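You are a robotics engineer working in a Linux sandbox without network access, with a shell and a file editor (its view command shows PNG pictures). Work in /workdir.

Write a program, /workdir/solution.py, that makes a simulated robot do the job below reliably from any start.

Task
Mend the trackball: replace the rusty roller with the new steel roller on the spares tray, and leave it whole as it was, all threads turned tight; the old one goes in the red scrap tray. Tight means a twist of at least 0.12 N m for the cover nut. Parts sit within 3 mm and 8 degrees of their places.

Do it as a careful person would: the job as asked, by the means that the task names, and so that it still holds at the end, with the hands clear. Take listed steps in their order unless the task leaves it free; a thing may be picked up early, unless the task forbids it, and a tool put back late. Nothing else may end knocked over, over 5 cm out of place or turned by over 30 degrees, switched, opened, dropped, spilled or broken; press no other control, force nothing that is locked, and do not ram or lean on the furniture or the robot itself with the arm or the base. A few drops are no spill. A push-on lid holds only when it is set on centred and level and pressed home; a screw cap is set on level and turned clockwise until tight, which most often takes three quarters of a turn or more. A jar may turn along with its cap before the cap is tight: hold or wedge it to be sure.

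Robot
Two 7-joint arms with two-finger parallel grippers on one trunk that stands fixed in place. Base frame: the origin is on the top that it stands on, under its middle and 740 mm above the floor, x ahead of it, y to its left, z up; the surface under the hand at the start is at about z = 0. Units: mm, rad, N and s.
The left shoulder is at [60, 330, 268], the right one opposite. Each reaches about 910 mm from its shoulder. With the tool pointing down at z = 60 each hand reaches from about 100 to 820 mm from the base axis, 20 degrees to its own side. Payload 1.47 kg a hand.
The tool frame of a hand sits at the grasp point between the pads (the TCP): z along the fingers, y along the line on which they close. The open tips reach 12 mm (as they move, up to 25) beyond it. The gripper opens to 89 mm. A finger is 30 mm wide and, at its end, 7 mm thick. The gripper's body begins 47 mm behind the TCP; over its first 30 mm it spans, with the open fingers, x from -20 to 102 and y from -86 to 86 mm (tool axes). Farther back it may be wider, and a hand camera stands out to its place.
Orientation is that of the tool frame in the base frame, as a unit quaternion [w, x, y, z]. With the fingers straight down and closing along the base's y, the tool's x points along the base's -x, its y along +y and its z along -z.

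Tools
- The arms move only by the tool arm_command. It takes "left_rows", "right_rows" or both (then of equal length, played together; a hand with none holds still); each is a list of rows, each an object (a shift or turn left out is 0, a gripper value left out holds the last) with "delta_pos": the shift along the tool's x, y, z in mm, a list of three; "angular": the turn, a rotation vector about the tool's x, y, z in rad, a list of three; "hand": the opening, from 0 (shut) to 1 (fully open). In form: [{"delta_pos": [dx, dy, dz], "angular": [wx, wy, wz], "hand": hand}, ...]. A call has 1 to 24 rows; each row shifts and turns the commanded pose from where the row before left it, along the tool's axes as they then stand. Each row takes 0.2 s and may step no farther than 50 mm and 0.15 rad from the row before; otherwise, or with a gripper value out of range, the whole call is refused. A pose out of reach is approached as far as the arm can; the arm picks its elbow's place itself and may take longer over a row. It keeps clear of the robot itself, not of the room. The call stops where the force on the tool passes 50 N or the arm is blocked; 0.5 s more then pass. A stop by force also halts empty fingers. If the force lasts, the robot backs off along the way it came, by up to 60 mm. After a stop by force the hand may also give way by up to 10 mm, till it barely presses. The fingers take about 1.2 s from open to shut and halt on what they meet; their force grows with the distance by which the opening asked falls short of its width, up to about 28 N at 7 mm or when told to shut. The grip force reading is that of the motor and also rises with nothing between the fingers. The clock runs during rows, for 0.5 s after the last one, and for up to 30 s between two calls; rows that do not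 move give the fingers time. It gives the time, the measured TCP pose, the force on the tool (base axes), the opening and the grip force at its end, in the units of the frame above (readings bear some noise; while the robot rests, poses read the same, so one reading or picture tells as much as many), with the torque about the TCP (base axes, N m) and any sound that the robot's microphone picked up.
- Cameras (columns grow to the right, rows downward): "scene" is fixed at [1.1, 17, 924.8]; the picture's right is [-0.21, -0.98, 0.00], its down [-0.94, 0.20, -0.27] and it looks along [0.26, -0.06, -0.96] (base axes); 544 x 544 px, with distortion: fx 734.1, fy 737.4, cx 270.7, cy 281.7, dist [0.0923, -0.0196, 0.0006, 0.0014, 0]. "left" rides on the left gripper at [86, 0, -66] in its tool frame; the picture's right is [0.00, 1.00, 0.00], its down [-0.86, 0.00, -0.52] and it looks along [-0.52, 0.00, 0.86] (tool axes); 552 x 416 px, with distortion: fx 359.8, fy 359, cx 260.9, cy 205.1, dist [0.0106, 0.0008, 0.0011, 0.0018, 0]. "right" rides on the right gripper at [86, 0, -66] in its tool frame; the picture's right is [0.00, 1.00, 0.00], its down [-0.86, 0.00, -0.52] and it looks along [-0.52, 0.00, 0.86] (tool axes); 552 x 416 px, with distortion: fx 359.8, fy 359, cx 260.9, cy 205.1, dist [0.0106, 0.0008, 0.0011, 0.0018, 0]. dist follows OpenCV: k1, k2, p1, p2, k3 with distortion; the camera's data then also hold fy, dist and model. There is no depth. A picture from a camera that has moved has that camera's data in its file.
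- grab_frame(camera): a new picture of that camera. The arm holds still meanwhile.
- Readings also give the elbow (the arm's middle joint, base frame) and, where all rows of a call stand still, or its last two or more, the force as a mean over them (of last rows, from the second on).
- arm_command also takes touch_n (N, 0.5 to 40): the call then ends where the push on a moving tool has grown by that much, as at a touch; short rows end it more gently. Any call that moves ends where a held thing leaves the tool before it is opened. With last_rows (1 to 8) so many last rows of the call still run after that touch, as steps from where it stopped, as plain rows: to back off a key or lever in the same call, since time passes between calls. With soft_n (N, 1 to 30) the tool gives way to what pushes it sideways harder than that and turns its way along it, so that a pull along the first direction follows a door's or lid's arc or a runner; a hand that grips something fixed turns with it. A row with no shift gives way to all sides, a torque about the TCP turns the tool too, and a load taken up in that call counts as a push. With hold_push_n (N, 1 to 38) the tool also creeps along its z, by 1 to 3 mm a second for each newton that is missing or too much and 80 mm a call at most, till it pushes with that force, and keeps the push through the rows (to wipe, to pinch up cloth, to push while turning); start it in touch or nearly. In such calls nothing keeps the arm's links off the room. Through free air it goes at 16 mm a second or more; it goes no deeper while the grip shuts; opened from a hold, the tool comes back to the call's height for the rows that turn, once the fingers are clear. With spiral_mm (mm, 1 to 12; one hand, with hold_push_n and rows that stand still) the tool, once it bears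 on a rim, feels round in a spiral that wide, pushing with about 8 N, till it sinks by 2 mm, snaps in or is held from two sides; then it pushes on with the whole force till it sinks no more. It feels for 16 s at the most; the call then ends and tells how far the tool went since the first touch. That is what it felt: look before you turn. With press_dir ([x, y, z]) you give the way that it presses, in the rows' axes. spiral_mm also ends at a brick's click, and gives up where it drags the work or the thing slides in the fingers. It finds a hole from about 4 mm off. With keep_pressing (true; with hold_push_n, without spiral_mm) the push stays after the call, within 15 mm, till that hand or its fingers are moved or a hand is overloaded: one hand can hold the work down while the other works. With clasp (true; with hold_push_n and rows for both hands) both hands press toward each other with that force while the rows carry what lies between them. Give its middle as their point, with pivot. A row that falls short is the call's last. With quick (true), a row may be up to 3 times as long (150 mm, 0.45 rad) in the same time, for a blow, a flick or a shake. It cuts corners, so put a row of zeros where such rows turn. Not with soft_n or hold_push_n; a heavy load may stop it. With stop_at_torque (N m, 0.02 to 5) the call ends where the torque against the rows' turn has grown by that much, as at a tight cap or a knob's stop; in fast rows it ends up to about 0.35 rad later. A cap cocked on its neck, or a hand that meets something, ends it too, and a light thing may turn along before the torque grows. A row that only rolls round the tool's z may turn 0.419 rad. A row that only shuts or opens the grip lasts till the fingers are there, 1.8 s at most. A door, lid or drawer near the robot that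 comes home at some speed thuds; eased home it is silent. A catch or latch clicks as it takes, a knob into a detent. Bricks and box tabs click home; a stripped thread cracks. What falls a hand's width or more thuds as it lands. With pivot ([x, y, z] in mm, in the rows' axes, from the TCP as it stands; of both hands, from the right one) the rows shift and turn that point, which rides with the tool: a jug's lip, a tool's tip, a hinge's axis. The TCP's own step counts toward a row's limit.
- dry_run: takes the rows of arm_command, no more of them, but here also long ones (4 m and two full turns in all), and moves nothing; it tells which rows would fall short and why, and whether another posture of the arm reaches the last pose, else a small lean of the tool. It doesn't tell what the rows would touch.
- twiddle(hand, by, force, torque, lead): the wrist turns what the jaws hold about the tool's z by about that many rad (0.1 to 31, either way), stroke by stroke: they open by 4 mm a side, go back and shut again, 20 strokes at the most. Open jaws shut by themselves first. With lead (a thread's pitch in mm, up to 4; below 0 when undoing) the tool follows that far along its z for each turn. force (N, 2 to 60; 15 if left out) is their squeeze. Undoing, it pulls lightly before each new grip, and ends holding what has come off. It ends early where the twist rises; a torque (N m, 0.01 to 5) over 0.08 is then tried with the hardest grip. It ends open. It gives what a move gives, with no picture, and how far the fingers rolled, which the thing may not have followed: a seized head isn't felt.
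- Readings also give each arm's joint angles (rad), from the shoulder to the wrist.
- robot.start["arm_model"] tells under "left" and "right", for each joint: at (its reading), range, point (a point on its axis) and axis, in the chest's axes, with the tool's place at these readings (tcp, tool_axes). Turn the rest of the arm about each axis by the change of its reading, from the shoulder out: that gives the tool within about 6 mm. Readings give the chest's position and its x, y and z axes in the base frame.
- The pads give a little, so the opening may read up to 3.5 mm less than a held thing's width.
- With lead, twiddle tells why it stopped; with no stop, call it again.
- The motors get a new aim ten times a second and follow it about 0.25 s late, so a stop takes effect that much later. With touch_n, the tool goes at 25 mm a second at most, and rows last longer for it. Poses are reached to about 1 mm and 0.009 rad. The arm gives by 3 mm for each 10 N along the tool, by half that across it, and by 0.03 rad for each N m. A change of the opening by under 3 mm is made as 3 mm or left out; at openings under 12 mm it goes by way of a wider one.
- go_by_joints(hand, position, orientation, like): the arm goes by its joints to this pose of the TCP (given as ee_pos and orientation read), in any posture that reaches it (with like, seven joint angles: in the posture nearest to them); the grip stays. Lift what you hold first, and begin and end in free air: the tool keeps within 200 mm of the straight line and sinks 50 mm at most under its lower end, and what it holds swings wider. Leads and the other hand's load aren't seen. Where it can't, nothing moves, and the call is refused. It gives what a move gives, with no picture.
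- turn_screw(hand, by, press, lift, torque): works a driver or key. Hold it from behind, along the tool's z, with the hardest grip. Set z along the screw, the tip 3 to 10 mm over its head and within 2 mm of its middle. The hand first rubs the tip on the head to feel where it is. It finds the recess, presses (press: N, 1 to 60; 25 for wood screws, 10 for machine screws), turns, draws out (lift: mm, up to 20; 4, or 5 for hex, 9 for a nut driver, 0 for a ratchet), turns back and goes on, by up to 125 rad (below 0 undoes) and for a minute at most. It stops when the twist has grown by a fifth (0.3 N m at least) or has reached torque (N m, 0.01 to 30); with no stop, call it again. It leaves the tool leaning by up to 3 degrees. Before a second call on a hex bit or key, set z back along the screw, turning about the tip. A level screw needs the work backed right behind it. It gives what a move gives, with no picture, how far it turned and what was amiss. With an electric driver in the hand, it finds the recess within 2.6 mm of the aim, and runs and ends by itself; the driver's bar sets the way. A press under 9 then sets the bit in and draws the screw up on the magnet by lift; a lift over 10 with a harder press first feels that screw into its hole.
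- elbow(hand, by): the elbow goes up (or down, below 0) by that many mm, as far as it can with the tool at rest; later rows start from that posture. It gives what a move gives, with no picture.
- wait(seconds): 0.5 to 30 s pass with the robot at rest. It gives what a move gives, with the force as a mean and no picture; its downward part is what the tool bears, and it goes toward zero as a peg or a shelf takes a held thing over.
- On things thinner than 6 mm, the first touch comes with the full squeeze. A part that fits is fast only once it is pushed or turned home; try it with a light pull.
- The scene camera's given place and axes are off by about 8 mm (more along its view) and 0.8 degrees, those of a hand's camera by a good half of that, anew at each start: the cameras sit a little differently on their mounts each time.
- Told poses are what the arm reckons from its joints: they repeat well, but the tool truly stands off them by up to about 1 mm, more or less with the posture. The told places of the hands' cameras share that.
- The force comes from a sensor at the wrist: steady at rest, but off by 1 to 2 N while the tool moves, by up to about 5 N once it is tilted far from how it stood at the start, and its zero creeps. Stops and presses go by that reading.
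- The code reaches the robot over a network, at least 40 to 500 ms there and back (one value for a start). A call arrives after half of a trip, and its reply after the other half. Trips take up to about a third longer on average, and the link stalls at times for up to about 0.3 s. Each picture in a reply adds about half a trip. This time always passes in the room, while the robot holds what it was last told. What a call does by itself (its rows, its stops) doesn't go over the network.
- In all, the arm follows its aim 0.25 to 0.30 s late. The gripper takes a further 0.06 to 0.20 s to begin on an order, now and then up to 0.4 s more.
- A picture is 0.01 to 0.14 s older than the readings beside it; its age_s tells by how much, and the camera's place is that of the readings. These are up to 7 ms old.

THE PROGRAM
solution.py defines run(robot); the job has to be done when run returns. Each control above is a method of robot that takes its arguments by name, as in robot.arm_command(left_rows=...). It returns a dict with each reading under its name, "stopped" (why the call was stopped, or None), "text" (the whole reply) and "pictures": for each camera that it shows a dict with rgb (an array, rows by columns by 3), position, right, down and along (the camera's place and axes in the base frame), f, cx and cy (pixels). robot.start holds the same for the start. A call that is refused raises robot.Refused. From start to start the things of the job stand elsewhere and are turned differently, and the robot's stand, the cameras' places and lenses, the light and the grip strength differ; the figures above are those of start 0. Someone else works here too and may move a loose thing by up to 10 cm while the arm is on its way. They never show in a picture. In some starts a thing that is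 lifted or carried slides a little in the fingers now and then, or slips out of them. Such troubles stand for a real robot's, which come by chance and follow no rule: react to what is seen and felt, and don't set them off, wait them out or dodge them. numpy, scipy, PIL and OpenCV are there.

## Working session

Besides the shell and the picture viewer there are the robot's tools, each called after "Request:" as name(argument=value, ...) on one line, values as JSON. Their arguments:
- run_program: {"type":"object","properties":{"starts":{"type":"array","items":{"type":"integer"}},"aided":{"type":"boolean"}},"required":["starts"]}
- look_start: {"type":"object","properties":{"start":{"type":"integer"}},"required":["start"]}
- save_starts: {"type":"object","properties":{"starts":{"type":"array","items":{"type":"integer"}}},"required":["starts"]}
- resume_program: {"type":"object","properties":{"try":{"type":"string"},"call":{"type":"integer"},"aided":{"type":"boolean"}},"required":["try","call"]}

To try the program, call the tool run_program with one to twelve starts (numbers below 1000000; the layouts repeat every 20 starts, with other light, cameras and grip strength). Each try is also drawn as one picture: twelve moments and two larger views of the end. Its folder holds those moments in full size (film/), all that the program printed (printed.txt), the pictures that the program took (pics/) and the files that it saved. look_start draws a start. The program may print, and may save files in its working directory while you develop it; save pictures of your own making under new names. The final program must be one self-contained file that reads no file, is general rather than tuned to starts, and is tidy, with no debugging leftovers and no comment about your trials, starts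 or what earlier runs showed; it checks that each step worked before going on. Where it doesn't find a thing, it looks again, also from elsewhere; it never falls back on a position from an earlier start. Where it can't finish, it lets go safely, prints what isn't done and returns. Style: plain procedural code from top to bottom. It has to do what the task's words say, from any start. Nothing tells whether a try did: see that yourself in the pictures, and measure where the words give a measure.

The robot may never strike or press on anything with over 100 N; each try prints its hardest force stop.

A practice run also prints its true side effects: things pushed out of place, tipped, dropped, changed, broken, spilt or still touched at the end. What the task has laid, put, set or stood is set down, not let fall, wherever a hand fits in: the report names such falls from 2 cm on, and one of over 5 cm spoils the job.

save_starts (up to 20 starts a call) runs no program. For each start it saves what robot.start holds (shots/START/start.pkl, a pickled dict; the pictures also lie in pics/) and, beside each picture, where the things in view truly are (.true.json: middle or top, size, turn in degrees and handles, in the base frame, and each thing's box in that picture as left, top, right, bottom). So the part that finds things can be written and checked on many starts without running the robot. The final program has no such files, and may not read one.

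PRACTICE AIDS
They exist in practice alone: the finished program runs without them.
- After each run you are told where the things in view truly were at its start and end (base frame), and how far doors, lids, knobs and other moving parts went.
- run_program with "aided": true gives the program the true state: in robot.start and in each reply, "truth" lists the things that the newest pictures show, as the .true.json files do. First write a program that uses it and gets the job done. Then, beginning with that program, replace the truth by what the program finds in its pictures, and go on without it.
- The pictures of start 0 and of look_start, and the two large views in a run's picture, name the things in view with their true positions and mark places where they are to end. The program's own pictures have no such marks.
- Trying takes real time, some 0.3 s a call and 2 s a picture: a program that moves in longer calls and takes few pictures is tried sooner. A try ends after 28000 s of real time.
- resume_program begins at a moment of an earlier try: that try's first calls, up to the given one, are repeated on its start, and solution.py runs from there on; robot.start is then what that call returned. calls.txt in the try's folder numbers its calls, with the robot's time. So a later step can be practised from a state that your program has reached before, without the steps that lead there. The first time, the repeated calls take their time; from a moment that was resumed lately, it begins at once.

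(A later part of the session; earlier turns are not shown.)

Request:
run_program(starts=[0,3,4,5,9,10,12,13,14,15,16,18], aided=true)

```text
start 0: the program ran to its end; ended at 1122 s after 709 calls; force stops 0; side effects: none; picture: runs/026_start0/film.png
truly, at the start (base frame, mm): trackball case middle [248.0, -97.0, 22.0], turned -106.0 degrees; steel roller middle [100.0, -177.0, 8.0], turned 139.0 degrees; ball middle [248.0, -97.0, 41.0], turned -106.0 degrees; trackball cover middle [248.0, -97.0, 46.0], turned -106.0 degrees; cover nut middle [266.0, -32.0, 44.0], turned -106.0 degrees; cover nut middle [230.0, -163.0, 44.0], turned -106.0 degrees; red scrap tray top [323.0, 87.0, 4.0], turned 86.0 degrees; scrap tray middle [323.0, 87.0, 12.0], turned -94.0 degrees; leaflet middle [506.0, -133.0, 133.0], turned -84.0 degrees; spares tray middle [224.0, -320.0, 8.0], turned -84.0 degrees
truly, at the end (base frame, mm): trackball case middle [248.0, -99.0, 22.0], turned -106.0 degrees; ball middle [248.0, -99.0, 41.0], turned -106.0 degrees; trackball cover middle [249.0, -99.0, 46.0], turned -106.0 degrees; cover nut middle [367.0, 19.0, 6.0], turned 160.0 degrees; cover nut middle [229.0, -164.0, 44.0], turned 151.0 degrees; rusty roller middle [329.0, 90.0, 12.0], turned 117.0 degrees; red scrap tray top [327.0, 89.0, 4.0], turned 87.0 degrees; scrap tray middle [327.0, 89.0, 12.0], turned -93.0 degrees; leaflet middle [506.0, -133.0, 133.0], turned -84.0 degrees; spares tray middle [224.0, -320.0, 8.0], turned -84.0 degrees
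repark: the grip on the nut missed
repark: the grip on the nut missed
repark: the grip on the nut missed
repark: the grip on the nut missed
repark: the grip on the nut missed
repark: the grip on the nut missed
put_nut_on: the grip on the nut missed
put_nut_on: the grip on the nut missed
put_nut_on: the grip on the nut missed
put_nut_on: the grip on the nut missed
put_nut_on: the grip on the nut missed
put_nut_on: the grip on the nut missed
Not done: put nut on, put trackball back

start 3: the program ran to its end; ended at 1590 s after 1006 calls; force stops 0; side effects: none; picture: runs/026_start3/film.png
truly, at the start (base frame, mm): trackball case middle [285.0, -74.0, 22.0], turned -78.0 degrees; steel roller middle [116.0, -243.0, 8.0], turned -18.0 degrees; ball middle [285.0, -74.0, 41.0], turned -78.0 degrees; trackball cover middle [285.0, -74.0, 46.0], turned -78.0 degrees; cover nut middle [271.0, -7.0, 44.0], turned -78.0 degrees; cover nut middle [299.0, -141.0, 44.0], turned -78.0 degrees; red scrap tray top [312.0, 167.0, 4.0], turned 86.0 degrees; leaflet middle [514.0, -33.0, 133.0], turned -91.0 degrees; spares tray middle [253.0, -307.0, 8.0], turned -70.0 degrees; scrap tray middle [312.0, 167.0, 12.0], turned -94.0 degrees
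truly, at the end (base frame, mm): trackball case middle [284.0, -75.0, 22.0], turned -79.0 degrees; steel roller middle [160.0, -109.0, 8.0], turned -10.0 degrees; steel roller middle [269.0, -58.0, 22.0], turned 41.0 degrees; steel roller middle [277.0, -97.0, 22.0], turned 161.0 degrees; ball middle [171.0, 140.0, 36.0], turned -79.0 degrees; trackball cover middle [171.0, 140.0, 12.0], turned -79.0 degrees; cover nut middle [353.0, 94.0, 9.0], turned -56.0 degrees; cover nut middle [330.0, -200.0, 6.0], turned -97.0 degrees; rusty roller middle [304.0, 191.0, 12.0], turned 91.0 degrees; red scrap tray top [304.0, 192.0, 4.0], turned 91.0 degrees; spares tray middle [253.0, -307.0, 8.0], turned -70.0 degrees; leaflet middle [514.0, -33.0, 133.0], turned -91.0 degrees; scrap tray middle [304.0, 192.0, 12.0], turned -89.0 degrees
repark: the grip on the nut missed
repark: the grip on the nut missed
repark: the grip on the nut missed
repark: the grip on the nut missed
repark: the grip on the nut missed
repark: the grip on the nut missed
scrap_old_roller: the scrap tray is not where it was
fit_new_roller: the grip on the steel roller missed
fit_new_roller: the steel roller cannot be gripped squarely
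fit_new_roller: the steel roller cannot be gripped squarely
fit_new_roller: the steel roller cannot be gripped squarely
fit_new_roller: the steel roller cannot be gripped squarely
fit_new_roller: the steel roller cannot be gripped squarely
Not done: fit new roller, put ball in, put cover on, put nut on, put nut on, put trackball back

start 4: the program ran to its end; ended at 1065 s after 547 calls; force stops 0; side effects: none; picture: runs/026_start4/film.png
truly, at the start (base frame, mm): trackball case middle [171.0, -20.0, 22.0], turned -89.0 degrees; steel roller middle [306.0, 24.0, 8.0], turned -8.0 degrees; ball middle [171.0, -20.0, 41.0], turned -89.0 degrees; trackball cover middle [171.0, -20.0, 46.0], turned -89.0 degrees; cover nut middle [170.0, 48.0, 44.0], turned -89.0 degrees; cover nut middle [172.0, -88.0, 44.0], turned -89.0 degrees; red scrap tray top [347.0, 129.0, 4.0], turned 120.0 degrees; scrap tray middle [347.0, 129.0, 12.0], turned -60.0 degrees; leaflet middle [553.0, -59.0, 133.0], turned -94.0 degrees; spares tray middle [239.0, -323.0, 8.0], turned -91.0 degrees
truly, at the end (base frame, mm): trackball case middle [170.0, -22.0, 22.0], turned -90.0 degrees; ball middle [170.0, -22.0, 41.0], turned -91.0 degrees; trackball cover middle [170.0, -21.0, 46.0], turned -90.0 degrees; cover nut middle [461.0, 111.0, 9.0], turned -84.0 degrees; cover nut middle [171.0, -90.0, 44.0], turned 21.0 degrees; rusty roller middle [345.0, 133.0, 12.0], turned 120.0 degrees; red scrap tray top [347.0, 129.0, 4.0], turned 120.0 degrees; spares tray middle [239.0, -323.0, 8.0], turned -91.0 degrees; scrap tray middle [347.0, 129.0, 12.0], turned -60.0 degrees; leaflet middle [553.0, -59.0, 133.0], turned -94.0 degrees
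repark: there is no way for the arm to get there
repark: there is no way for the arm to get there
repark: there is no way for the arm to get there
repark: there is no way for the arm to get there
repark: there is no way for the arm to get there
repark: there is no way for the arm to get there
put_nut_on: there is no way for the arm to get there
put_nut_on: there is no way for the arm to get there
put_nut_on: there is no way for the arm to get there
put_nut_on: there is no way for the arm to get there
put_nut_on: there is no way for the arm to get there
put_nut_on: there is no way for the arm to get there
Not done: put nut on, put trackball back

start 5: the program ran to its end; ended at 955 s after 559 calls; force stops 0; side effects: none; picture: runs/026_start5/film.png
truly, at the start (base frame, mm): trackball case middle [314.0, -99.0, 22.0], turned -125.0 degrees; steel roller middle [342.0, -308.0, 15.0], turned 39.0 degrees; ball middle [314.0, -99.0, 41.0], turned -125.0 degrees; trackball cover middle [314.0, -99.0, 46.0], turned -125.0 degrees; cover nut middle [352.0, -43.0, 44.0], turned -125.0 degrees; cover nut middle [275.0, -155.0, 44.0], turned -125.0 degrees; red scrap tray top [373.0, 94.0, 4.0], turned 73.0 degrees; scrap tray middle [373.0, 94.0, 12.0], turned -107.0 degrees; leaflet middle [559.0, -95.0, 133.0], turned -91.0 degrees; spares tray middle [272.0, -339.0, 8.0], turned -93.0 degrees
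truly, at the end (base frame, mm): trackball case middle [312.0, -101.0, 22.0], turned -125.0 degrees; ball middle [312.0, -101.0, 41.0], turned -124.0 degrees; trackball cover middle [312.0, -101.0, 46.0], turned -125.0 degrees; cover nut middle [456.0, 79.0, 9.0], turned 5.0 degrees; cover nut middle [273.0, -157.0, 44.0], turned 85.0 degrees; rusty roller middle [373.0, 94.0, 12.0], turned 104.0 degrees; red scrap tray top [373.0, 94.0, 4.0], turned 73.0 degrees; spares tray middle [272.0, -339.0, 8.0], turned -93.0 degrees; leaflet middle [559.0, -95.0, 133.0], turned -91.0 degrees; scrap tray middle [373.0, 94.0, 12.0], turned -107.0 degrees
repark: there is no way for the arm to get there
repark: there is no way for the arm to get there
repark: there is no way for the arm to get there
repark: there is no way for the arm to get there
repark: there is no way for the arm to get there
repark: there is no way for the arm to get there
put_nut_on: there is no way for the arm to get there
put_nut_on: there is no way for the arm to get there
put_nut_on: there is no way for the arm to get there
put_nut_on: there is no way for the arm to get there
put_nut_on: there is no way for the arm to get there
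put_nut_on: there is no way for the arm to get there
Not done: put nut on, put trackball back

start 9: the program ran to its end; ended at 1958 s after 1122 calls; force stops 0; side effects: none; picture: runs/026_start9/film.png
truly, at the start (base frame, mm): trackball case middle [168.0, -48.0, 22.0], turned -112.0 degrees; steel roller middle [304.0, -277.0, 17.0], turned -157.0 degrees; ball middle [168.0, -48.0, 41.0], turned -112.0 degrees; trackball cover middle [168.0, -48.0, 46.0], turned -112.0 degrees; cover nut middle [194.0, 15.0, 44.0], turned -112.0 degrees; cover nut middle [143.0, -111.0, 44.0], turned -112.0 degrees; red scrap tray top [354.0, 62.0, 4.0], turned 72.0 degrees; leaflet middle [564.0, -106.0, 133.0], turned -92.0 degrees; scrap tray middle [354.0, 62.0, 12.0], turned -108.0 degrees; spares tray middle [258.0, -312.0, 8.0], turned -75.0 degrees
truly, at the end (base frame, mm): trackball case middle [168.0, -50.0, 22.0], turned -112.0 degrees; ball middle [168.0, -50.0, 41.0], turned -109.0 degrees; trackball cover middle [168.0, -50.0, 46.0], turned -112.0 degrees; cover nut middle [194.0, 13.0, 44.0], turned 10.0 degrees; cover nut middle [143.0, -113.0, 44.0], turned 75.0 degrees; rusty roller middle [348.0, 70.0, 12.0], turned -172.0 degrees; red scrap tray top [354.0, 62.0, 4.0], turned 72.0 degrees; scrap tray middle [354.0, 62.0, 12.0], turned -108.0 degrees; leaflet middle [564.0, -106.0, 133.0], turned -92.0 degrees
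put_nut_on: the grip on the nut missed
put_nut_on: the nut did not catch its thread
put_nut_on: the nut did not catch its thread
put_nut_on: the nut does not get tight
put_nut_on: the nut does not get tight
put_nut_on: the nut does not get tight
Not done: put nut on, put trackball back

start 10: the program ran to its end; ended at 1933 s after 1211 calls; force stops 0; side effects: none; picture: runs/026_start10/film.png
truly, at the start (base frame, mm): trackball case middle [307.0, -36.0, 22.0], turned -102.0 degrees; steel roller middle [159.0, -108.0, 8.0], turned 71.0 degrees; ball middle [307.0, -36.0, 41.0], turned -102.0 degrees; trackball cover middle [307.0, -36.0, 46.0], turned -102.0 degrees; cover nut middle [320.0, 30.0, 44.0], turned -102.0 degrees; cover nut middle [293.0, -103.0, 44.0], turned -102.0 degrees; red scrap tray top [394.0, 163.0, 4.0], turned 88.0 degrees; leaflet middle [565.0, -41.0, 133.0], turned -88.0 degrees; scrap tray middle [394.0, 163.0, 12.0], turned -92.0 degrees; spares tray middle [296.0, -284.0, 8.0], turned -108.0 degrees
truly, at the end (base frame, mm): trackball case middle [306.0, -38.0, 22.0], turned -101.0 degrees; steel roller middle [159.0, -108.0, 8.0], turned 71.0 degrees; steel roller middle [299.0, -16.0, 22.0], turned 19.0 degrees; steel roller middle [291.0, -55.0, 22.0], turned 139.0 degrees; trackball cover middle [250.0, 171.0, 12.0], turned -102.0 degrees; cover nut middle [401.0, -89.0, 9.0], turned -50.0 degrees; cover nut middle [390.0, -140.0, 6.0], turned -1.0 degrees; rusty roller middle [421.0, -22.0, 8.0], turned -102.0 degrees; red scrap tray top [394.0, 163.0, 4.0], turned 88.0 degrees; leaflet middle [565.0, -41.0, 133.0], turned -88.0 degrees; scrap tray middle [394.0, 163.0, 12.0], turned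 -92.0 degrees; spares tray middle [296.0, -284.0, 8.0], turned -108.0 degrees
repark: the nut cannot be gripped squarely
repark: the nut cannot be gripped squarely
repark: the nut cannot be gripped squarely
repark: the nut cannot be gripped squarely
repark: the nut cannot be gripped squarely
repark: the nut cannot be gripped squarely
scrap_old_roller: there is no way for the arm to get there
scrap_old_roller: there is no way for the arm to get there
scrap_old_roller: there is no way for the arm to get there
scrap_old_roller: there is no way for the arm to get there
scrap_old_roller: there is no way for the arm to get there
scrap_old_roller: there is no way for the arm to get there
Not done: scrap old roller, fit new roller, put ball in, put cover on, put nut on, put nut on, put trackball back

start 12: the program ran to its end; ended at 1026 s after 806 calls; force stops 0; side effects: none; picture: runs/026_start12/film.png
truly, at the start (base frame, mm): trackball case middle [188.0, 103.0, 22.0], turned -134.0 degrees; steel roller middle [243.0, -68.0, 8.0], turned -11.0 degrees; ball middle [188.0, 103.0, 41.0], turned -134.0 degrees; trackball cover middle [188.0, 103.0, 46.0], turned -134.0 degrees; cover nut middle [235.0, 152.0, 44.0], turned -134.0 degrees; cover nut middle [140.0, 54.0, 44.0], turned -134.0 degrees; red scrap tray top [365.0, 181.0, 4.0], turned 89.0 degrees; leaflet middle [535.0, 10.0, 133.0], turned -89.0 degrees; scrap tray middle [365.0, 181.0, 12.0], turned -91.0 degrees
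truly, at the end (base frame, mm): trackball case middle [186.0, 102.0, 22.0], turned -134.0 degrees; steel roller middle [192.0, 125.0, 22.0], turned -14.0 degrees; steel roller middle [164.0, 96.0, 22.0], turned 106.0 degrees; trackball cover middle [350.0, 11.0, 12.0], turned -89.0 degrees; cover nut middle [232.0, -11.0, 6.0], turned 70.0 degrees; rusty roller middle [281.0, 201.0, 8.0], turned -89.0 degrees; red scrap tray top [365.0, 181.0, 4.0], turned 89.0 degrees; scrap tray middle [365.0, 181.0, 12.0], turned -91.0 degrees; leaflet middle [535.0, 10.0, 133.0], turned -89.0 degrees
scrap_old_roller: there is no way for the arm to get there
scrap_old_roller: there is no way for the arm to get there
scrap_old_roller: there is no way for the arm to get there
scrap_old_roller: there is no way for the arm to get there
scrap_old_roller: there is no way for the arm to get there
scrap_old_roller: there is no way for the arm to get there
Not done: scrap old roller, fit new roller, put ball in, put cover on, put nut on, put nut on, put trackball back

start 13: the program ran to its end; ended at 889 s after 691 calls; force stops 0; side effects: none; picture: runs/026_start13/film.png
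truly, at the start (base frame, mm): trackball case middle [213.0, -139.0, 22.0], turned -71.0 degrees; steel roller middle [53.0, -205.0, 8.0], turned -135.0 degrees; ball middle [213.0, -139.0, 41.0], turned -71.0 degrees; trackball cover middle [213.0, -139.0, 46.0], turned -71.0 degrees; cover nut middle [191.0, -75.0, 44.0], turned -71.0 degrees; cover nut middle [235.0, -204.0, 44.0], turned -71.0 degrees; red scrap tray top [259.0, 112.0, 4.0], turned 95.0 degrees; leaflet middle [456.0, -132.0, 133.0], turned -93.0 degrees; scrap tray middle [259.0, 112.0, 12.0], turned -85.0 degrees; spares tray middle [192.0, -361.0, 8.0], turned -89.0 degrees
truly, at the end (base frame, mm): trackball case middle [213.0, -141.0, 22.0], turned -71.0 degrees; ball middle [213.0, -141.0, 41.0], turned -68.0 degrees; trackball cover middle [213.0, -141.0, 46.0], turned -71.0 degrees; cover nut middle [356.0, 30.0, 9.0], turned 176.0 degrees; cover nut middle [235.0, -206.0, 44.0], turned -66.0 degrees; rusty roller middle [259.0, 111.0, 12.0], turned 95.0 degrees; red scrap tray top [259.0, 112.0, 4.0], turned 95.0 degrees; spares tray middle [192.0, -361.0, 8.0], turned -89.0 degrees; leaflet middle [456.0, -132.0, 133.0], turned -93.0 degrees; scrap tray middle [259.0, 112.0, 12.0], turned -85.0 degrees
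repark: the grip on the nut missed
repark: there is no way for the arm to get there
repark: there is no way for the arm to get there
repark: there is no way for the arm to get there
repark: there is no way for the arm to get there
repark: there is no way for the arm to get there
take_ball_out: the ball does not lie as it should
put_nut_on: there is no way for the arm to get there
put_nut_on: there is no way for the arm to get there
put_nut_on: there is no way for the arm to get there
put_nut_on: there is no way for the arm to get there
put_nut_on: there is no way for the arm to get there
put_nut_on: there is no way for the arm to get there
Not done: put nut on, put trackball back

start 14: the program ran to its end; ended at 2557 s after 1510 calls; force stops 0; side effects: none; picture: runs/026_start14/film.png
truly, at the start (base frame, mm): trackball case middle [156.0, -109.0, 22.0], turned -60.0 degrees; steel roller middle [331.0, -125.0, 8.0], turned -10.0 degrees; ball middle [156.0, -109.0, 41.0], turned -60.0 degrees; trackball cover middle [156.0, -109.0, 46.0], turned -60.0 degrees; cover nut middle [122.0, -50.0, 44.0], turned -60.0 degrees; cover nut middle [190.0, -167.0, 44.0], turned -60.0 degrees; red scrap tray top [343.0, 73.0, 4.0], turned 76.0 degrees; leaflet middle [535.0, -152.0, 133.0], turned -92.0 degrees; spares tray middle [295.0, -365.0, 8.0], turned -94.0 degrees; scrap tray middle [343.0, 73.0, 12.0], turned -104.0 degrees
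truly, at the end (base frame, mm): trackball case middle [167.0, -98.0, 22.0], turned -60.0 degrees; ball middle [167.0, -98.0, 41.0], turned -60.0 degrees; trackball cover middle [167.0, -98.0, 46.0], turned -60.0 degrees; cover nut middle [393.0, 42.0, 9.0], turned 36.0 degrees; cover nut middle [200.0, -157.0, 44.0], turned -59.0 degrees; rusty roller middle [343.0, 72.0, 12.0], turned -105.0 degrees; red scrap tray top [343.0, 73.0, 4.0], turned 76.0 degrees; scrap tray middle [343.0, 73.0, 12.0], turned -104.0 degrees; leaflet middle [536.0, -152.0, 133.0], turned -92.0 degrees; spares tray middle [295.0, -365.0, 8.0], turned -94.0 degrees
repark: the nut cannot be made out from above
repark: the nut is nowhere to be seen
repark: the nut cannot be made out from above
repark: the nut is nowhere to be seen
repark: the nut cannot be made out from above
repark: the nut cannot be made out from above
put_nut_on: the nut is nowhere to be seen
put_nut_on: the nut is nowhere to be seen
put_nut_on: the grip on the nut missed
put_nut_on: the nut cannot be made out from above
put_nut_on: the nut cannot be made out from above
put_nut_on: the nut cannot be made out from above
Not done: put nut on, put trackball back

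start 15: the program ran to its end; ended at 1368 s after 750 calls; force stops 0; side effects: none; picture: runs/026_start15/film.png
truly, at the start (base frame, mm): trackball case middle [212.0, -104.0, 22.0], turned -137.0 degrees; steel roller middle [57.0, -187.0, 8.0], turned -54.0 degrees; ball middle [212.0, -104.0, 41.0], turned -137.0 degrees; trackball cover middle [212.0, -104.0, 46.0], turned -137.0 degrees; cover nut middle [261.0, -58.0, 44.0], turned -137.0 degrees; cover nut middle [162.0, -151.0, 44.0], turned -137.0 degrees; red scrap tray top [346.0, 125.0, 4.0], turned 90.0 degrees; leaflet middle [537.0, -119.0, 133.0], turned -92.0 degrees; scrap tray middle [346.0, 125.0, 12.0], turned -90.0 degrees; spares tray middle [303.0, -367.0, 8.0], turned -80.0 degrees
truly, at the end (base frame, mm): trackball case middle [223.0, -93.0, 22.0], turned -137.0 degrees; ball middle [223.0, -93.0, 41.0], turned -135.0 degrees; trackball cover middle [223.0, -93.0, 46.0], turned -137.0 degrees; cover nut middle [435.0, -36.0, 10.0], turned 4.0 degrees; cover nut middle [319.0, -212.0, 6.0], turned -80.0 degrees; rusty roller middle [335.0, 118.0, 12.0], turned 86.0 degrees; red scrap tray top [346.0, 125.0, 4.0], turned 90.0 degrees; spares tray middle [303.0, -367.0, 8.0], turned -80.0 degrees; leaflet middle [537.0, -119.0, 133.0], turned -92.0 degrees; scrap tray middle [346.0, 125.0, 12.0], turned -90.0 degrees
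repark: the nut cannot be made out from above
repark: the nut cannot be made out from above
repark: the nut cannot be made out from above
repark: the nut cannot be made out from above
repark: the nut cannot be made out from above
repark: the nut cannot be made out from above
put_nut_on: there is no way for the arm to get there
put_nut_on: there is no way for the arm to get there
put_nut_on: there is no way for the arm to get there
put_nut_on: there is no way for the arm to get there
put_nut_on: there is no way for the arm to get there
put_nut_on: there is no way for the arm to get there
Not done: put nut on, put nut on, put trackball back

start 16: the program ran to its end; ended at 1821 s after 1207 calls; force stops 0; side effects: none; picture: runs/026_start16/film.png
truly, at the start (base frame, mm): trackball case middle [302.0, -108.0, 22.0], turned -58.0 degrees; steel roller middle [424.0, -259.0, 8.0], turned 132.0 degrees; ball middle [302.0, -108.0, 41.0], turned -58.0 degrees; trackball cover middle [302.0, -108.0, 46.0], turned -58.0 degrees; cover nut middle [266.0, -51.0, 44.0], turned -58.0 degrees; cover nut middle [339.0, -166.0, 44.0], turned -58.0 degrees; red scrap tray top [348.0, 104.0, 4.0], turned 117.0 degrees; scrap tray middle [348.0, 104.0, 12.0], turned -63.0 degrees; leaflet middle [568.0, -144.0, 133.0], turned -87.0 degrees; spares tray middle [245.0, -370.0, 8.0], turned -83.0 degrees
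truly, at the end (base frame, mm): 
repark: the nut is nowhere to be seen
repark: the nut cannot be made out from above
repark: the nut is nowhere to be seen
repark: the nut is nowhere to be seen
repark: the nut is nowhere to be seen
repark: there is no way for the arm to get there
scrap_old_roller: the rusty roller does not lie as it should
scrap_old_roller: the rusty roller cannot be made out from above
scrap_old_roller: the rusty roller cannot be made out from above
scrap_old_roller: the grip on the rusty roller missed
scrap_old_roller: the rusty roller cannot be made out from above
scrap_old_roller: the rusty roller cannot be made out from above
Not done: scrap old roller, fit new roller, put ball in, put cover on, put nut on, put nut on, put trackball back

start 18: the program ran to its end; ended at 1078 s after 732 calls; force stops 0; side effects: none; picture: runs/026_start18/film.png
truly, at the start (base frame, mm): trackball case middle [190.0, -59.0, 22.0], turned -79.0 degrees; steel roller middle [330.0, -195.0, 8.0], turned 53.0 degrees; ball middle [190.0, -59.0, 41.0], turned -79.0 degrees; trackball cover middle [190.0, -59.0, 46.0], turned -79.0 degrees; cover nut middle [177.0, 8.0, 44.0], turned -79.0 degrees; cover nut middle [204.0, -126.0, 44.0], turned -79.0 degrees; red scrap tray top [350.0, 81.0, 4.0], turned 97.0 degrees; leaflet middle [569.0, -148.0, 133.0], turned -88.0 degrees; spares tray middle [277.0, -348.0, 8.0], turned -54.0 degrees; scrap tray middle [350.0, 81.0, 12.0], turned -83.0 degrees
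truly, at the end (base frame, mm): trackball case middle [191.0, -59.0, 22.0], turned -80.0 degrees; ball middle [191.0, -59.0, 41.0], turned -80.0 degrees; trackball cover middle [192.0, -59.0, 46.0], turned -80.0 degrees; cover nut middle [179.0, 8.0, 44.0], turned -15.0 degrees; cover nut middle [203.0, -126.0, 44.0], turned -76.0 degrees; rusty roller middle [348.0, 83.0, 12.0], turned -143.0 degrees; red scrap tray top [350.0, 81.0, 4.0], turned 97.0 degrees; scrap tray middle [350.0, 81.0, 12.0], turned -83.0 degrees; spares tray middle [277.0, -348.0, 8.0], turned -54.0 degrees; leaflet middle [569.0, -148.0, 133.0], turned -88.0 degrees
The trackball is mended.
```

```bash
cd /workdir; for s in 12 10; do echo "=== $s"; grep -A26 -m1 "> scrap_old" runs/026_start$s/log.txt | cut -c1-210; done
```

```text
=== 12
 658.9  > scrap_old_roller (call 385)
 662.8    sight rusty roller v40 True 0.49 [ 202.6   85.6   22.  -134.2    0.     0. ] ERR [-0.4 -0.4  0. ] yaw -0.2 tilt 0
 668.9    sink left -0.6 xy [ 0.3 -0. ] [202.6  85.6  43.   45.8   0.    0. ] [0.1, -0.3, -0.3]
 670.5    take rusty roller gap 10.0 force 27.6 [  -0.4    0.   -20.7 -179.8   -0.     0.1]
 670.5    dry: right hand would fall short: row 2, 3, 4 (row 2: the arm is stretched; short by 26.0 mm and 0.105 rad; another posture of the arm reaches the last pose)
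 670.5    dry: right hand would fall short: row 3, 4, 5 (row 3: the arm is stretched; short by 27.0 mm and 0.175 rad; another posture of the arm reaches the last pose)
 670.5    dry: right hand would fall short: row 3, 4, 5 (row 3: the arm is stretched; short by 26.0 mm and 0.244 rad; another posture of the arm reaches the last pose)
 670.5    dry: right hand would fall short: row 4, 5, 6 (row 4: joint 6 at its end (1 is at the shoulder); short by 27.0 mm and 0.314 rad; another posture of the arm reaches the last pose)
 670.5    dry: right hand would fall short: row 4, 5, 6 (row 4: the arm is stretched; short by 27.0 mm and 0.401 rad; another posture of the arm reaches the last pose)
 670.5    dry: right hand would fall short: row 2, 3, 4, 5 (row 2: the arm would meet the robot's body; short by 59.0 mm and 0.576 rad; another posture of the arm reaches the last pose)
 670.5    dry: right hand would fall short: row 2, 3, 4 (row 2: the arm is stretched; short by 27.0 mm and 0.035 rad; another posture of the arm reaches the last pose)
 670.5    dry: right hand would fall short: row 2, 3, 4 (row 2: the arm is stretched; short by 12.0 mm and 0.035 rad; another posture of the arm reaches the last pose)
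 670.5    dry: right hand would fall short: row 3, 4, 5 (row 3: the arm is stretched; short by 13.0 mm and 0.087 rad; another posture of the arm reaches the last pose)
 670.5    dry: right hand would fall short: row 3, 4, 5 (row 3: the arm is stretched; short by 12.0 mm and 0.122 rad; another posture of the arm reaches the last pose)
 670.5    dry: right hand would fall short: row 4, 5, 6 (row 4: joint 6 at its end (1 is at the shoulder); short by 12.0 mm and 0.122 rad; another posture of the arm reaches the last pose)
 670.5    dry: right hand would fall short: row 2, 3, 4, 5, 6 (row 2: the arm would meet the robot's body; short by 34.0 mm and 0.454 rad; another posture of the arm reaches the last pose)
 670.5    dry: right hand would fall short: row 2, 3, 4, 5 (row 2: the arm would meet the robot's body; short by 56.0 mm and 0.559 rad; another posture of the arm reaches the last pose)
 670.5    dry: right hand would fall short: row 2, 3, 4 (row 2: the arm is stretched; short by 12.0 mm and 0.017 rad; another posture of the arm reaches the last pose)
 670.5    dry: right hand would fall short: row 2, 3, 4 (row 2: joint 6 at its end (1 is at the shoulder); short by 41.0 mm and 0.14 rad; another posture of the arm reaches the last pose)
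 670.5    dry: right hand would fall short: row 3, 4, 5 (row 3: joint 6 at its end (1 is at the shoulder); short by 41.0 mm and 0.244 rad; another posture of the arm reaches the last pose)
 670.5    dry: right hand would fall short: row 3, 4, 5 (row 3: the arm is stretched; short by 40.0 mm and 0.367 rad; another posture of the arm reaches the last pose)
 670.5    dry: right hand would fall short: row 4, 5, 6 (row 4: joint 6 at its end (1 is at the shoulder); short by 40.0 mm and 0.454 rad; another posture of the arm reaches the last pose)
 670.5    dry: right hand would fall short: row 4, 5, 6 (row 4: the arm is stretched; short by 41.0 mm and 0.593 rad; another posture of the arm reaches the last pose)
 670.5    dry: right hand would fall short: row 2, 3, 4, 5 (row 2: the arm would meet the robot's body; short by 61.0 mm and 0.576 rad; another posture of the arm reaches the last pose)
 670.5    dry: right hand would fall short: row 2, 3, 4 (row 2: the arm is stretched; short by 40.0 mm and 0.052 rad; another posture of the arm reaches the last pose)
 670.5    !! scrap_old_roller there is no way for the arm to get there
 670.5  > put_aside (call 414)
=== 10
1702.0  > scrap_old_roller (call 960)
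1707.7    sight rusty roller v118 True 0.46 [ 328.8  -42.7   22.  -101.6    0.    -0. ] ERR [-0.2 -0.7 -0. ] yaw 0.4 tilt 0
1714.0    sink left -0.1 xy [-0.2 -0.5] [328.8 -42.7  43.   78.4   0.    0. ] [-1.8, 2.3, -0.8]
1715.3    take rusty roller gap 9.9 force 28.1 [  0.2   0.  -21.1 179.6   0.    0.3]
1715.3    dry: right hand would fall short: row 3, 4, 5, 6 (row 3: joint 6, 7 at its end (1 is at the shoulder); short by 52.0 mm and 0.681 rad; another posture of the arm reaches the last pose)
1715.3    dry: right hand would fall short: row 3, 4, 5, 6 (row 3: joint 6, 7 at its end (1 is at the shoulder); short by 37.0 mm and 0.419 rad; another posture of the arm reaches the last pose)
1715.3    dry: right hand would fall short: row 2, 3, 4 (row 2: the arm is stretched; short by 25.0 mm and 0.035 rad; another posture of the arm reaches the last pose)
1715.3    dry: right hand would fall short: row 2, 3, 4 (row 2: the arm is stretched; short by 25.0 mm and 0.017 rad; another posture of the arm reaches the last pose)
1715.3    dry: right hand would fall short: row 2, 3, 4 (row 2: joint 6 at its end (1 is at the shoulder); short by 23.0 mm and 0.07 rad; another posture of the arm reaches the last pose)
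1715.3    dry: right hand would fall short: row 3, 4, 5 (row 3: the arm is stretched; short by 26.0 mm and 0.14 rad; another posture of the arm reaches the last pose)
1715.3    dry: right hand would fall short: row 3, 4, 5 (row 3: the arm is stretched; short by 25.0 mm and 0.192 rad; another posture of the arm reaches the last pose)
1715.3    dry: right hand would fall short: row 3, 4, 5, 6 (row 3: joint 6, 7 at its end (1 is at the shoulder); short by 57.0 mm and 0.698 rad; another posture of the arm reaches the last pose)
1715.3    dry: right hand would fall short: row 3, 4, 5, 6 (row 3: joint 6, 7 at its end (1 is at the shoulder); short by 41.0 mm and 0.436 rad; another posture of the arm reaches the last pose)
1715.3    dry: right hand would fall short: row 2, 3, 4 (row 2: joint 6, 7 at its end (1 is at the shoulder); short by 40.0 mm and 0.14 rad; another posture of the arm reaches the last pose)
1715.3    dry: right hand would fall short: row 2, 3, 4 (row 2: the arm is stretched; short by 39.0 mm and 0.052 rad; another posture of the arm reaches the last pose)
1715.3    dry: right hand would fall short: row 2, 3, 4 (row 2: the arm is stretched; short by 38.0 mm and 0.035 rad; another posture of the arm reaches the last pose)
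1715.3    dry: right hand would fall short: row 2, 3, 4 (row 2: the arm is stretched; short by 39.0 mm and 0.122 rad; another posture of the arm reaches the last pose)
1715.3    dry: right hand would fall short: row 3, 4, 5 (row 3: the arm is stretched; short by 39.0 mm and 0.209 rad; another posture of the arm reaches the last pose)
1715.3    dry: right hand would fall short: row 3, 4, 5 (row 3: the arm is stretched; short by 40.0 mm and 0.279 rad; another posture of the arm reaches the last pose)
1715.3    dry: right hand would fall short: row 3, 4, 5, 6 (row 3: joint 6, 7 at its end (1 is at the shoulder); short by 47.0 mm and 0.663 rad; another posture of the arm reaches the last pose)
1715.3    dry: right hand would fall short: row 3, 4, 5, 6 (row 3: joint 6, 7 at its end (1 is at the shoulder); short by 32.0 mm and 0.384 rad; another posture of the arm reaches the last pose)
1715.3    dry: right hand would fall short: row 2, 3, 4 (row 2: the arm is stretched; short by 11.0 mm and 0.017 rad; another posture of the arm reaches the last pose)
1715.3    dry: right hand would fall short: row 2, 3, 4 (row 2: joint 6 at its end (1 is at the shoulder); short by 11.0 mm and 0.017 rad; another posture of the arm reaches the last pose)
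1715.3    dry: right hand would fall short: row 2, 3, 4 (row 2: joint 6 at its end (1 is at the shoulder); short by 12.0 mm and 0.035 rad; another posture of the arm reaches the last pose)
1715.3    dry: right hand would fall short: row 3, 4, 5 (row 3: joint 6 at its end (1 is at the shoulder); short by 12.0 mm and 0.052 rad; another posture of the arm reaches the last pose)
1715.3    dry: right hand would fall short: row 3, 4, 5 (row 3: the arm is stretched; short by 12.0 mm and 0.105 rad; another posture of the arm reaches the last pose)
1715.3    !! scrap_old_roller there is no way for the arm to get there
```

```bash
cd /workdir; for s in 3 16; do echo "=== $s"; grep -A60 -m1 "> scrap_old" runs/026_start$s/log.txt | cut -c1-190; done
```

```text
=== 3
 796.9  > scrap_old_roller (call 448)
 803.3    sight rusty roller v60 True 0.45 [305.9 -70.7  22.  -79.2  -0.   -0. ] ERR [-1.1  0.3 -0. ] yaw -0.2 tilt 0
 809.6    sink left -0.4 xy [-0.3  0.1] [305.9 -70.7  43.  100.8   0.    0. ] [-0.5, -0.2, -0.3]
 811.0    take rusty roller gap 9.9 force 20.8 [ -0.1   0.  -20.7 179.7   0.2  -0.1]
 818.7    refit rusty roller v61 0.53 [  0.1   0.  -21.  179.5   0.2  -0.1] ERR [-0.4  0.3 -0.3] yaw -0.4 tilt 1
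 818.7    sight scrap tray v61 False 0.31 [303.7 167.3   0.   91.4  -0.   -0. ] ERR [ -0.3 -24.7   0. ] yaw 0.4 tilt 0
 818.7    !! scrap_old_roller the scrap tray is not where it was
 818.7  > put_aside (call 460)
 830.3    sink left -0.1 xy [-0.   0.3] [370.  280.   29.  -62.9   0.2  -0.1] [-0.4, 0.1, 0.1]
 830.3    > shed (call 465)
 839.4  > scrap_old_roller (call 471)
 839.4    > find scrap tray (call 471)
 853.3      examine scrap tray v63 True [311.4 167.4   0. ] -> [302.7 192.3   0.   91.3  -0.   -0. ]  ERR [-1.3  0.3  0. ] yaw 0.3 tilt 0 ['0.80 0.79']
 860.9    sight rusty roller v64 True 0.55 [369.6 280.4   8.  117.1  -0.   -0. ] ERR [-1.4  0.4  0. ] yaw 0.1 tilt 0
 867.7    sink left -0.7 xy [-0.6  0.3] [369.6 280.4  29.  117.1   0.    0. ] [-0.7, 0.2, -0.4]
 869.4    take rusty roller gap 15.6 force 20.9 [ -0.4   0.  -20.5  -0.2  -0.4   0.1]
 873.3    refit rusty roller v65 0.51 [ -0.    0.2 -20.2  -0.1   0.9   0.1] ERR [-1.5  0.4  0.7] yaw -0.6 tilt 1
 873.3    sight scrap tray v65 True 0.67 [302.5 192.3   0.   91.2  -0.   -0. ] ERR [-1.5  0.3  0. ] yaw 0.2 tilt 0
 881.1    sink left -0.6 xy [0.5 0.2] [302.7 192.   32.6  91.3  -0.9  -0.1] [-0.7, 0.3, -0.2]
 893.9    examine rusty roller v67 True [302.5 192.3  12.4] -> [302.7 191.8  11.6  91.8  -0.6  -0. ]  ERR [-1.3  0.8 -0.4] yaw 0.8 tilt 0 ['0.43 0.43']
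 897.7  > fit_new_roller (call 503)
 903.9    sight steel roller v68 True 0.39 [ 115.4 -244.2    7.8  343.5   -0.9   -0. ] ERR [-0.6 -1.2 -0.2] yaw 1.5 tilt 0
 909.3    CALL 509 None [] True [ 117.5 -239.5   58.    74.    35.3    0.5] [-0.4, 0.0, -0.6] 55.9
 910.4    CALL 510 None [] True [ 119.1 -239.7   55.6   73.5   35.2    0.6] [-0.4, -0.1, -0.5] 55.9
 912.0    CALL 511 None [] True [ 119.7 -238.3   51.2   73.5   35.2    0.6] [-0.7, 0.0, -0.5] 55.9
 912.0    sink left 20.5 xy [3.2 2.2] [ 116.5 -240.5   30.7   73.5   35.     0. ] [-0.7, 0.0, -0.5]
 912.0    !! fit_new_roller the grip on the steel roller missed
 913.7  > fit_new_roller (call 512)
 913.7    > find steel roller (call 512)
 915.4      dry: right hand would fall short: row 2, 3 (row 2: joint 1, 2 at its end (1 is at the shoulder); short by 10.0 mm and 0.105 rad; another posture of the arm reaches the last pose)
 917.9      dry: right hand would fall short: row 2 (row 2: the arm would meet the robot's body; short by 15.0 mm and 0.419 rad; another posture of the arm reaches the last pose)
 917.9      dry: right hand would fall short: row 1 (row 1: the arm would meet the robot's body; short by 9.0 mm and 0.262 rad; another posture of the arm reaches the last pose)
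 917.9      dry: right hand would fall short: row 3 (row 3: the arm would meet the robot's body; short by 9.0 mm and 0.0 rad; no clear posture reaches the last pose from here; it does with t
 922.6      examine steel roller v70 True [ 115.4 -244.2    7.8] -> [ 115.4 -243.8    8.1  342.1    0.1   -0. ]  ERR [-0.6 -0.8  0.1] yaw 0.1 tilt 0 ['0.43 0.42']
 927.4    dry: right hand would fall short: row 3 (row 3: joint 1, 2 at its end (1 is at the shoulder); short by 23.0 mm and 0.0 rad; another posture of the arm reaches the last pose)
 935.9    sight steel roller v71 True 0.53 [ 115.1 -243.3    8.1  342.3    0.1   -0. ] ERR [-0.9 -0.3  0.1] yaw 0.3 tilt 0
 942.9    sink left 0.7 xy [-0.1  0.4] [ 140.6 -251.4   30.   162.3  -45.     0. ] [-0.7, -0.2, -0.3]
 944.3    take steel roller gap 16.0 force 21.4 [  2.8   0.3 -34.8 179.5 -44.9   0.3]
 944.3    > put_aside (call 533)
 955.6      sink left 0.1 xy [0.1 0.2] [ 165.5 -107.6   30.6  162.7  -44.9   -0.1] [-0.6, -0.2, 0.1]
 960.0    dry: right hand would fall short: row 8 (row 8: joint 1, 2 at its end (1 is at the shoulder); short by 46.0 mm and 0.0 rad; another posture of the arm reaches the last pose)
 960.0    dry: right hand would fall short: row 8 (row 8: joint 1, 2 at its end (1 is at the shoulder); short by 68.0 mm and 0.0 rad; another posture of the arm reaches the last pose)
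 960.0    dry: right hand would fall short: row 8 (row 8: joint 1, 2 at its end (1 is at the shoulder); short by 21.0 mm and 0.0 rad; another posture of the arm reaches the last pose)
 960.0    dry: right hand would fall short: row 4 (row 4: joint 1, 2 at its end (1 is at the shoulder); short by 21.0 mm and 0.0 rad; another posture of the arm reaches the last pose)
 960.0    dry: right hand would fall short: row 6 (row 6: joint 1, 2 at its end (1 is at the shoulder); short by 47.0 mm and 0.0 rad; another posture of the arm reaches the last pose)
 960.0    dry: right hand would fall short: row 6, 7, 8 (row 6: joint 1, 2 at its end (1 is at the shoulder); short by 9.0 mm and 0.105 rad; another posture of the arm reaches the last pose)
 964.9    sight steel roller v72 True 0.54 [ 139.9 -100.4    8.   -17.3    0.    -0. ] ERR [-1.1 -0.4  0. ] yaw 0.7 tilt 0
 971.9    sink left -0.3 xy [ 0.5 -0.3] [ 154.  -104.8   30.9  162.7  -15.     0. ] [-0.6, -0.1, -0.2]
 973.3    take steel roller gap 16.0 force 21.0 [   9.    -0.1  -25.8 -179.9  -15.1   -0.3]
 973.3    > put_aside (call 554)
 983.4      sink left 0.0 xy [-0.  0.] [ 174.6 -114.8   30.6  162.6  -15.1   -0.2] [-0.6, -0.3, 0.0]
 987.9    dry: right hand would fall short: row 7 (row 7: joint 1, 2 at its end (1 is at the shoulder); short by 18.0 mm and 0.0 rad; another posture of the arm reaches the last pose)
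 987.9    dry: right hand would fall short: row 4 (row 4: joint 1, 2 at its end (1 is at the shoulder); short by 18.0 mm and 0.0 rad; another posture of the arm reaches the last pose)
 987.9    dry: right hand would fall short: row 7 (row 7: joint 1, 2 at its end (1 is at the shoulder); short by 44.0 mm and 0.0 rad; another posture of the arm reaches the last pose)
 987.9    dry: right hand would fall short: row 4 (row 4: joint 1, 2 at its end (1 is at the shoulder); short by 44.0 mm and 0.0 rad; another posture of the arm reaches the last pose)
 997.3    sight steel roller v73 True 0.49 [ 161.9 -110.5    8.   -16.6   -0.    -0. ] ERR [ 0.9 -0.5  0. ] yaw 1.4 tilt 0
1004.2    sink left -0.2 xy [-0.1  1. ] [ 180.1 -116.    29.   -16.6    0.     0. ] [-0.4, -0.1, -0.3]
1005.7    take steel roller gap 16.0 force 20.3 [-18.6   0.  -20.9  -0.1  -0.2   0.3]
1005.7    > put_aside (call 574)
1015.2      sink left -0.1 xy [0.  0.4] [ 177.9 -115.2   28.8  -16.6    0.2   -0.3] [-0.5, -0.4, -0.2]
1020.0    dry: right hand would fall short: row 2 (row 2: joint 1, 2 at its end (1 is at the shoulder); short by 20.0 mm and 0.0 rad; another posture of the arm reaches the last pose)
=== 16
1475.1  > scrap_old_roller (call 985)
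1479.6    sight rusty roller v192 True 0.40 [321.6 -96.7  22.  -57.9  -0.    0. ] 
1485.1    sink left -0.0 xy [ 0.2 -0.2] [321.6 -96.7  43.  -57.9   0.    0. ] [-0.3, 0.4, -0.4]
1486.8    take rusty roller gap 9.9 force 28.1 [ -0.2   0.  -21.1   0.2   0.2   0. ]
1494.2    refit rusty roller v193 0.36 [  0.7  -0.1 -20.6   0.    0.5   0. ] 
1494.2    sight scrap tray v193 True 0.71 [347.4 103.9   0.  117.   -0.   -0. ] 
1501.0    sink left 0.3 xy [0.1 0.6] [347.7 103.   33.  117.   -0.5  -0. ] [-0.6, 0.2, 0.3]
1501.0    > shed (call 1000)
1516.6    examine rusty roller v195 False [347.4 103.9  12.4] -> [347.4 103.9  12.4 117.   -0.   -0. ]   ['0.25 0.24']
1516.6    !! scrap_old_roller the rusty roller does not lie as it should
1519.8  > scrap_old_roller (call 1013)
1519.8    > find scrap tray (call 1013)
1528.9      examine scrap tray v197 True [347.4 103.9   0. ] -> [348.3 103.2   0.  117.1   0.   -0. ]   ['0.77 0.77']
1528.9    > find rusty roller (call 1020)
1539.0      examine rusty roller v199 False [347.4 103.9  12.4] -> [347.4 103.9  12.4 117.   -0.   -0. ]   ['0.24 0.20']
1550.0      chart [ 464.   -5. -148.]
1566.9      examine rusty roller v204 True [ 481.6 -356.5    8. ] -> [ 464.6 -331.1    7.6  184.2   -6.1   -0. ]   ['0.31 0.17']
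1574.2    sight rusty roller v205 False 0.14 [ 466.3 -330.8    7.4  184.8   -6.1   -0. ] 
1574.2    > find rusty roller (call 1048)
1584.4      examine rusty roller v207 True [ 464.6 -331.1    7.6] -> [ 465.9 -329.8   18.9  183.9    1.2    0. ]   ['0.29 0.29']
1592.0    sight rusty roller v208 False 0.16 [ 464.9 -330.7   18.9  184.1    1.2    0. ] 
1592.0    > find rusty roller (call 1059)
1601.6      examine rusty roller v210 True [ 465.9 -329.8   18.9] -> [ 465.6 -329.1   16.5  183.6    1.2    0. ]   ['0.30 0.30']
1609.0    sight rusty roller v211 False 0.15 [ 465.5 -328.    16.5  183.6    1.2    0. ] 
1609.0    !! scrap_old_roller the rusty roller cannot be made out from above
1610.3  > scrap_old_roller (call 1071)
1610.3    > find rusty roller (call 1071)
1619.6      examine rusty roller v213 True [ 465.6 -329.1   16.5] -> [ 465.6 -329.9   15.   183.4    1.     0. ]   ['0.32 0.30']
1626.9    sight rusty roller v214 False 0.12 [ 466.7 -329.9   15.1  184.5    1.     0. ] 
1626.9    > find rusty roller (call 1082)
1637.5      examine rusty roller v216 True [ 465.6 -329.9   15. ] -> [ 465.9 -332.7   14.5  184.6    0.7    0. ]   ['0.32 0.32']
1645.1    sight rusty roller v217 False 0.12 [ 466.8 -331.9   14.5  183.5    0.7    0. ] 
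1645.1    > find rusty roller (call 1093)
1655.5      examine rusty roller v219 True [ 465.9 -332.7   14.5] -> [ 466.  -333.3   16.2  185.1    0.6   -0. ]   ['0.32 0.31']
1663.6    sight rusty roller v220 False 0.11 [ 466.8 -333.7   16.2  185.2    0.6   -0. ] 
1663.6    !! scrap_old_roller the rusty roller cannot be made out from above
1665.1  > scrap_old_roller (call 1105)
1665.1    > find rusty roller (call 1105)
1675.0      examine rusty roller v222 True [ 466.  -333.3   16.2] -> [ 465.8 -333.    14.6  184.8    0.6   -0. ]   ['0.31 0.30']
1682.7    sight rusty roller v223 False 0.10 [ 466.7 -334.2   14.6  184.5    0.6   -0. ] 
1682.7    > find rusty roller (call 1116)
1693.1      examine rusty roller v225 True [ 465.8 -333.    14.6] -> [ 465.7 -327.4   24.  -177.     0.9   -0. ]   ['0.32 0.31']
1700.4    sight rusty roller v226 True 0.28 [ 465.9 -321.1   24.  -177.9    0.9   -0. ] 
1703.5    sight rusty roller v227 True 0.25 [ 466.  -323.8   24.  -176.9    0.9   -0. ] 
1709.3    sink left 0.5 xy [-0.4 -0.5] [ 447.2 -324.8   47.     3.1  -25.    -0. ] [0.0, 0.0, -0.2]
1710.6    !! scrap_old_roller the grip on the rusty roller missed
1713.6  > scrap_old_roller (call 1137)
1713.6    > find rusty roller (call 1137)
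1722.9      examine rusty roller v229 True [ 466.  -323.8   24. ] -> [ 465.  -318.6   18.3 -176.7    0.8   -0. ]   ['0.32 0.32']
1730.6    sight rusty roller v230 False 0.17 [ 464.7 -318.9   18.3 -176.5    0.8   -0. ] 
1730.6    > find rusty roller (call 1148)
1740.2      examine rusty roller v232 True [ 465.  -318.6   18.3] -> [ 465.3 -319.2   18.7 -176.5    1.2    0. ]   ['0.32 0.31']
1747.7    sight rusty roller v233 False 0.12 [ 465.1 -318.    18.7 -176.4    1.2    0. ] 
1747.7    > find rusty roller (call 1159)
1757.7      examine rusty roller v235 True [ 465.3 -319.2   18.7] -> [ 464.6 -313.9   14.8 -176.9    1.2   -0. ]   ['0.31 0.31']
1765.1    sight rusty roller v236 False 0.12 [ 465.6 -312.6   14.8 -177.     1.2   -0. ] 
1765.1    !! scrap_old_roller the rusty roller cannot be made out from above
1766.4  > scrap_old_roller (call 1171)
1766.4    > find rusty roller (call 1171)
1775.8      examine rusty roller v238 True [ 464.6 -313.9   14.8] -> [ 464.9 -312.4   19.  -176.5    1.8   -0. ]   ['0.31 0.30']
1783.5    sight rusty roller v239 False 0.18 [ 464.3 -314.    19.  -179.1    1.8   -0. ] 
```

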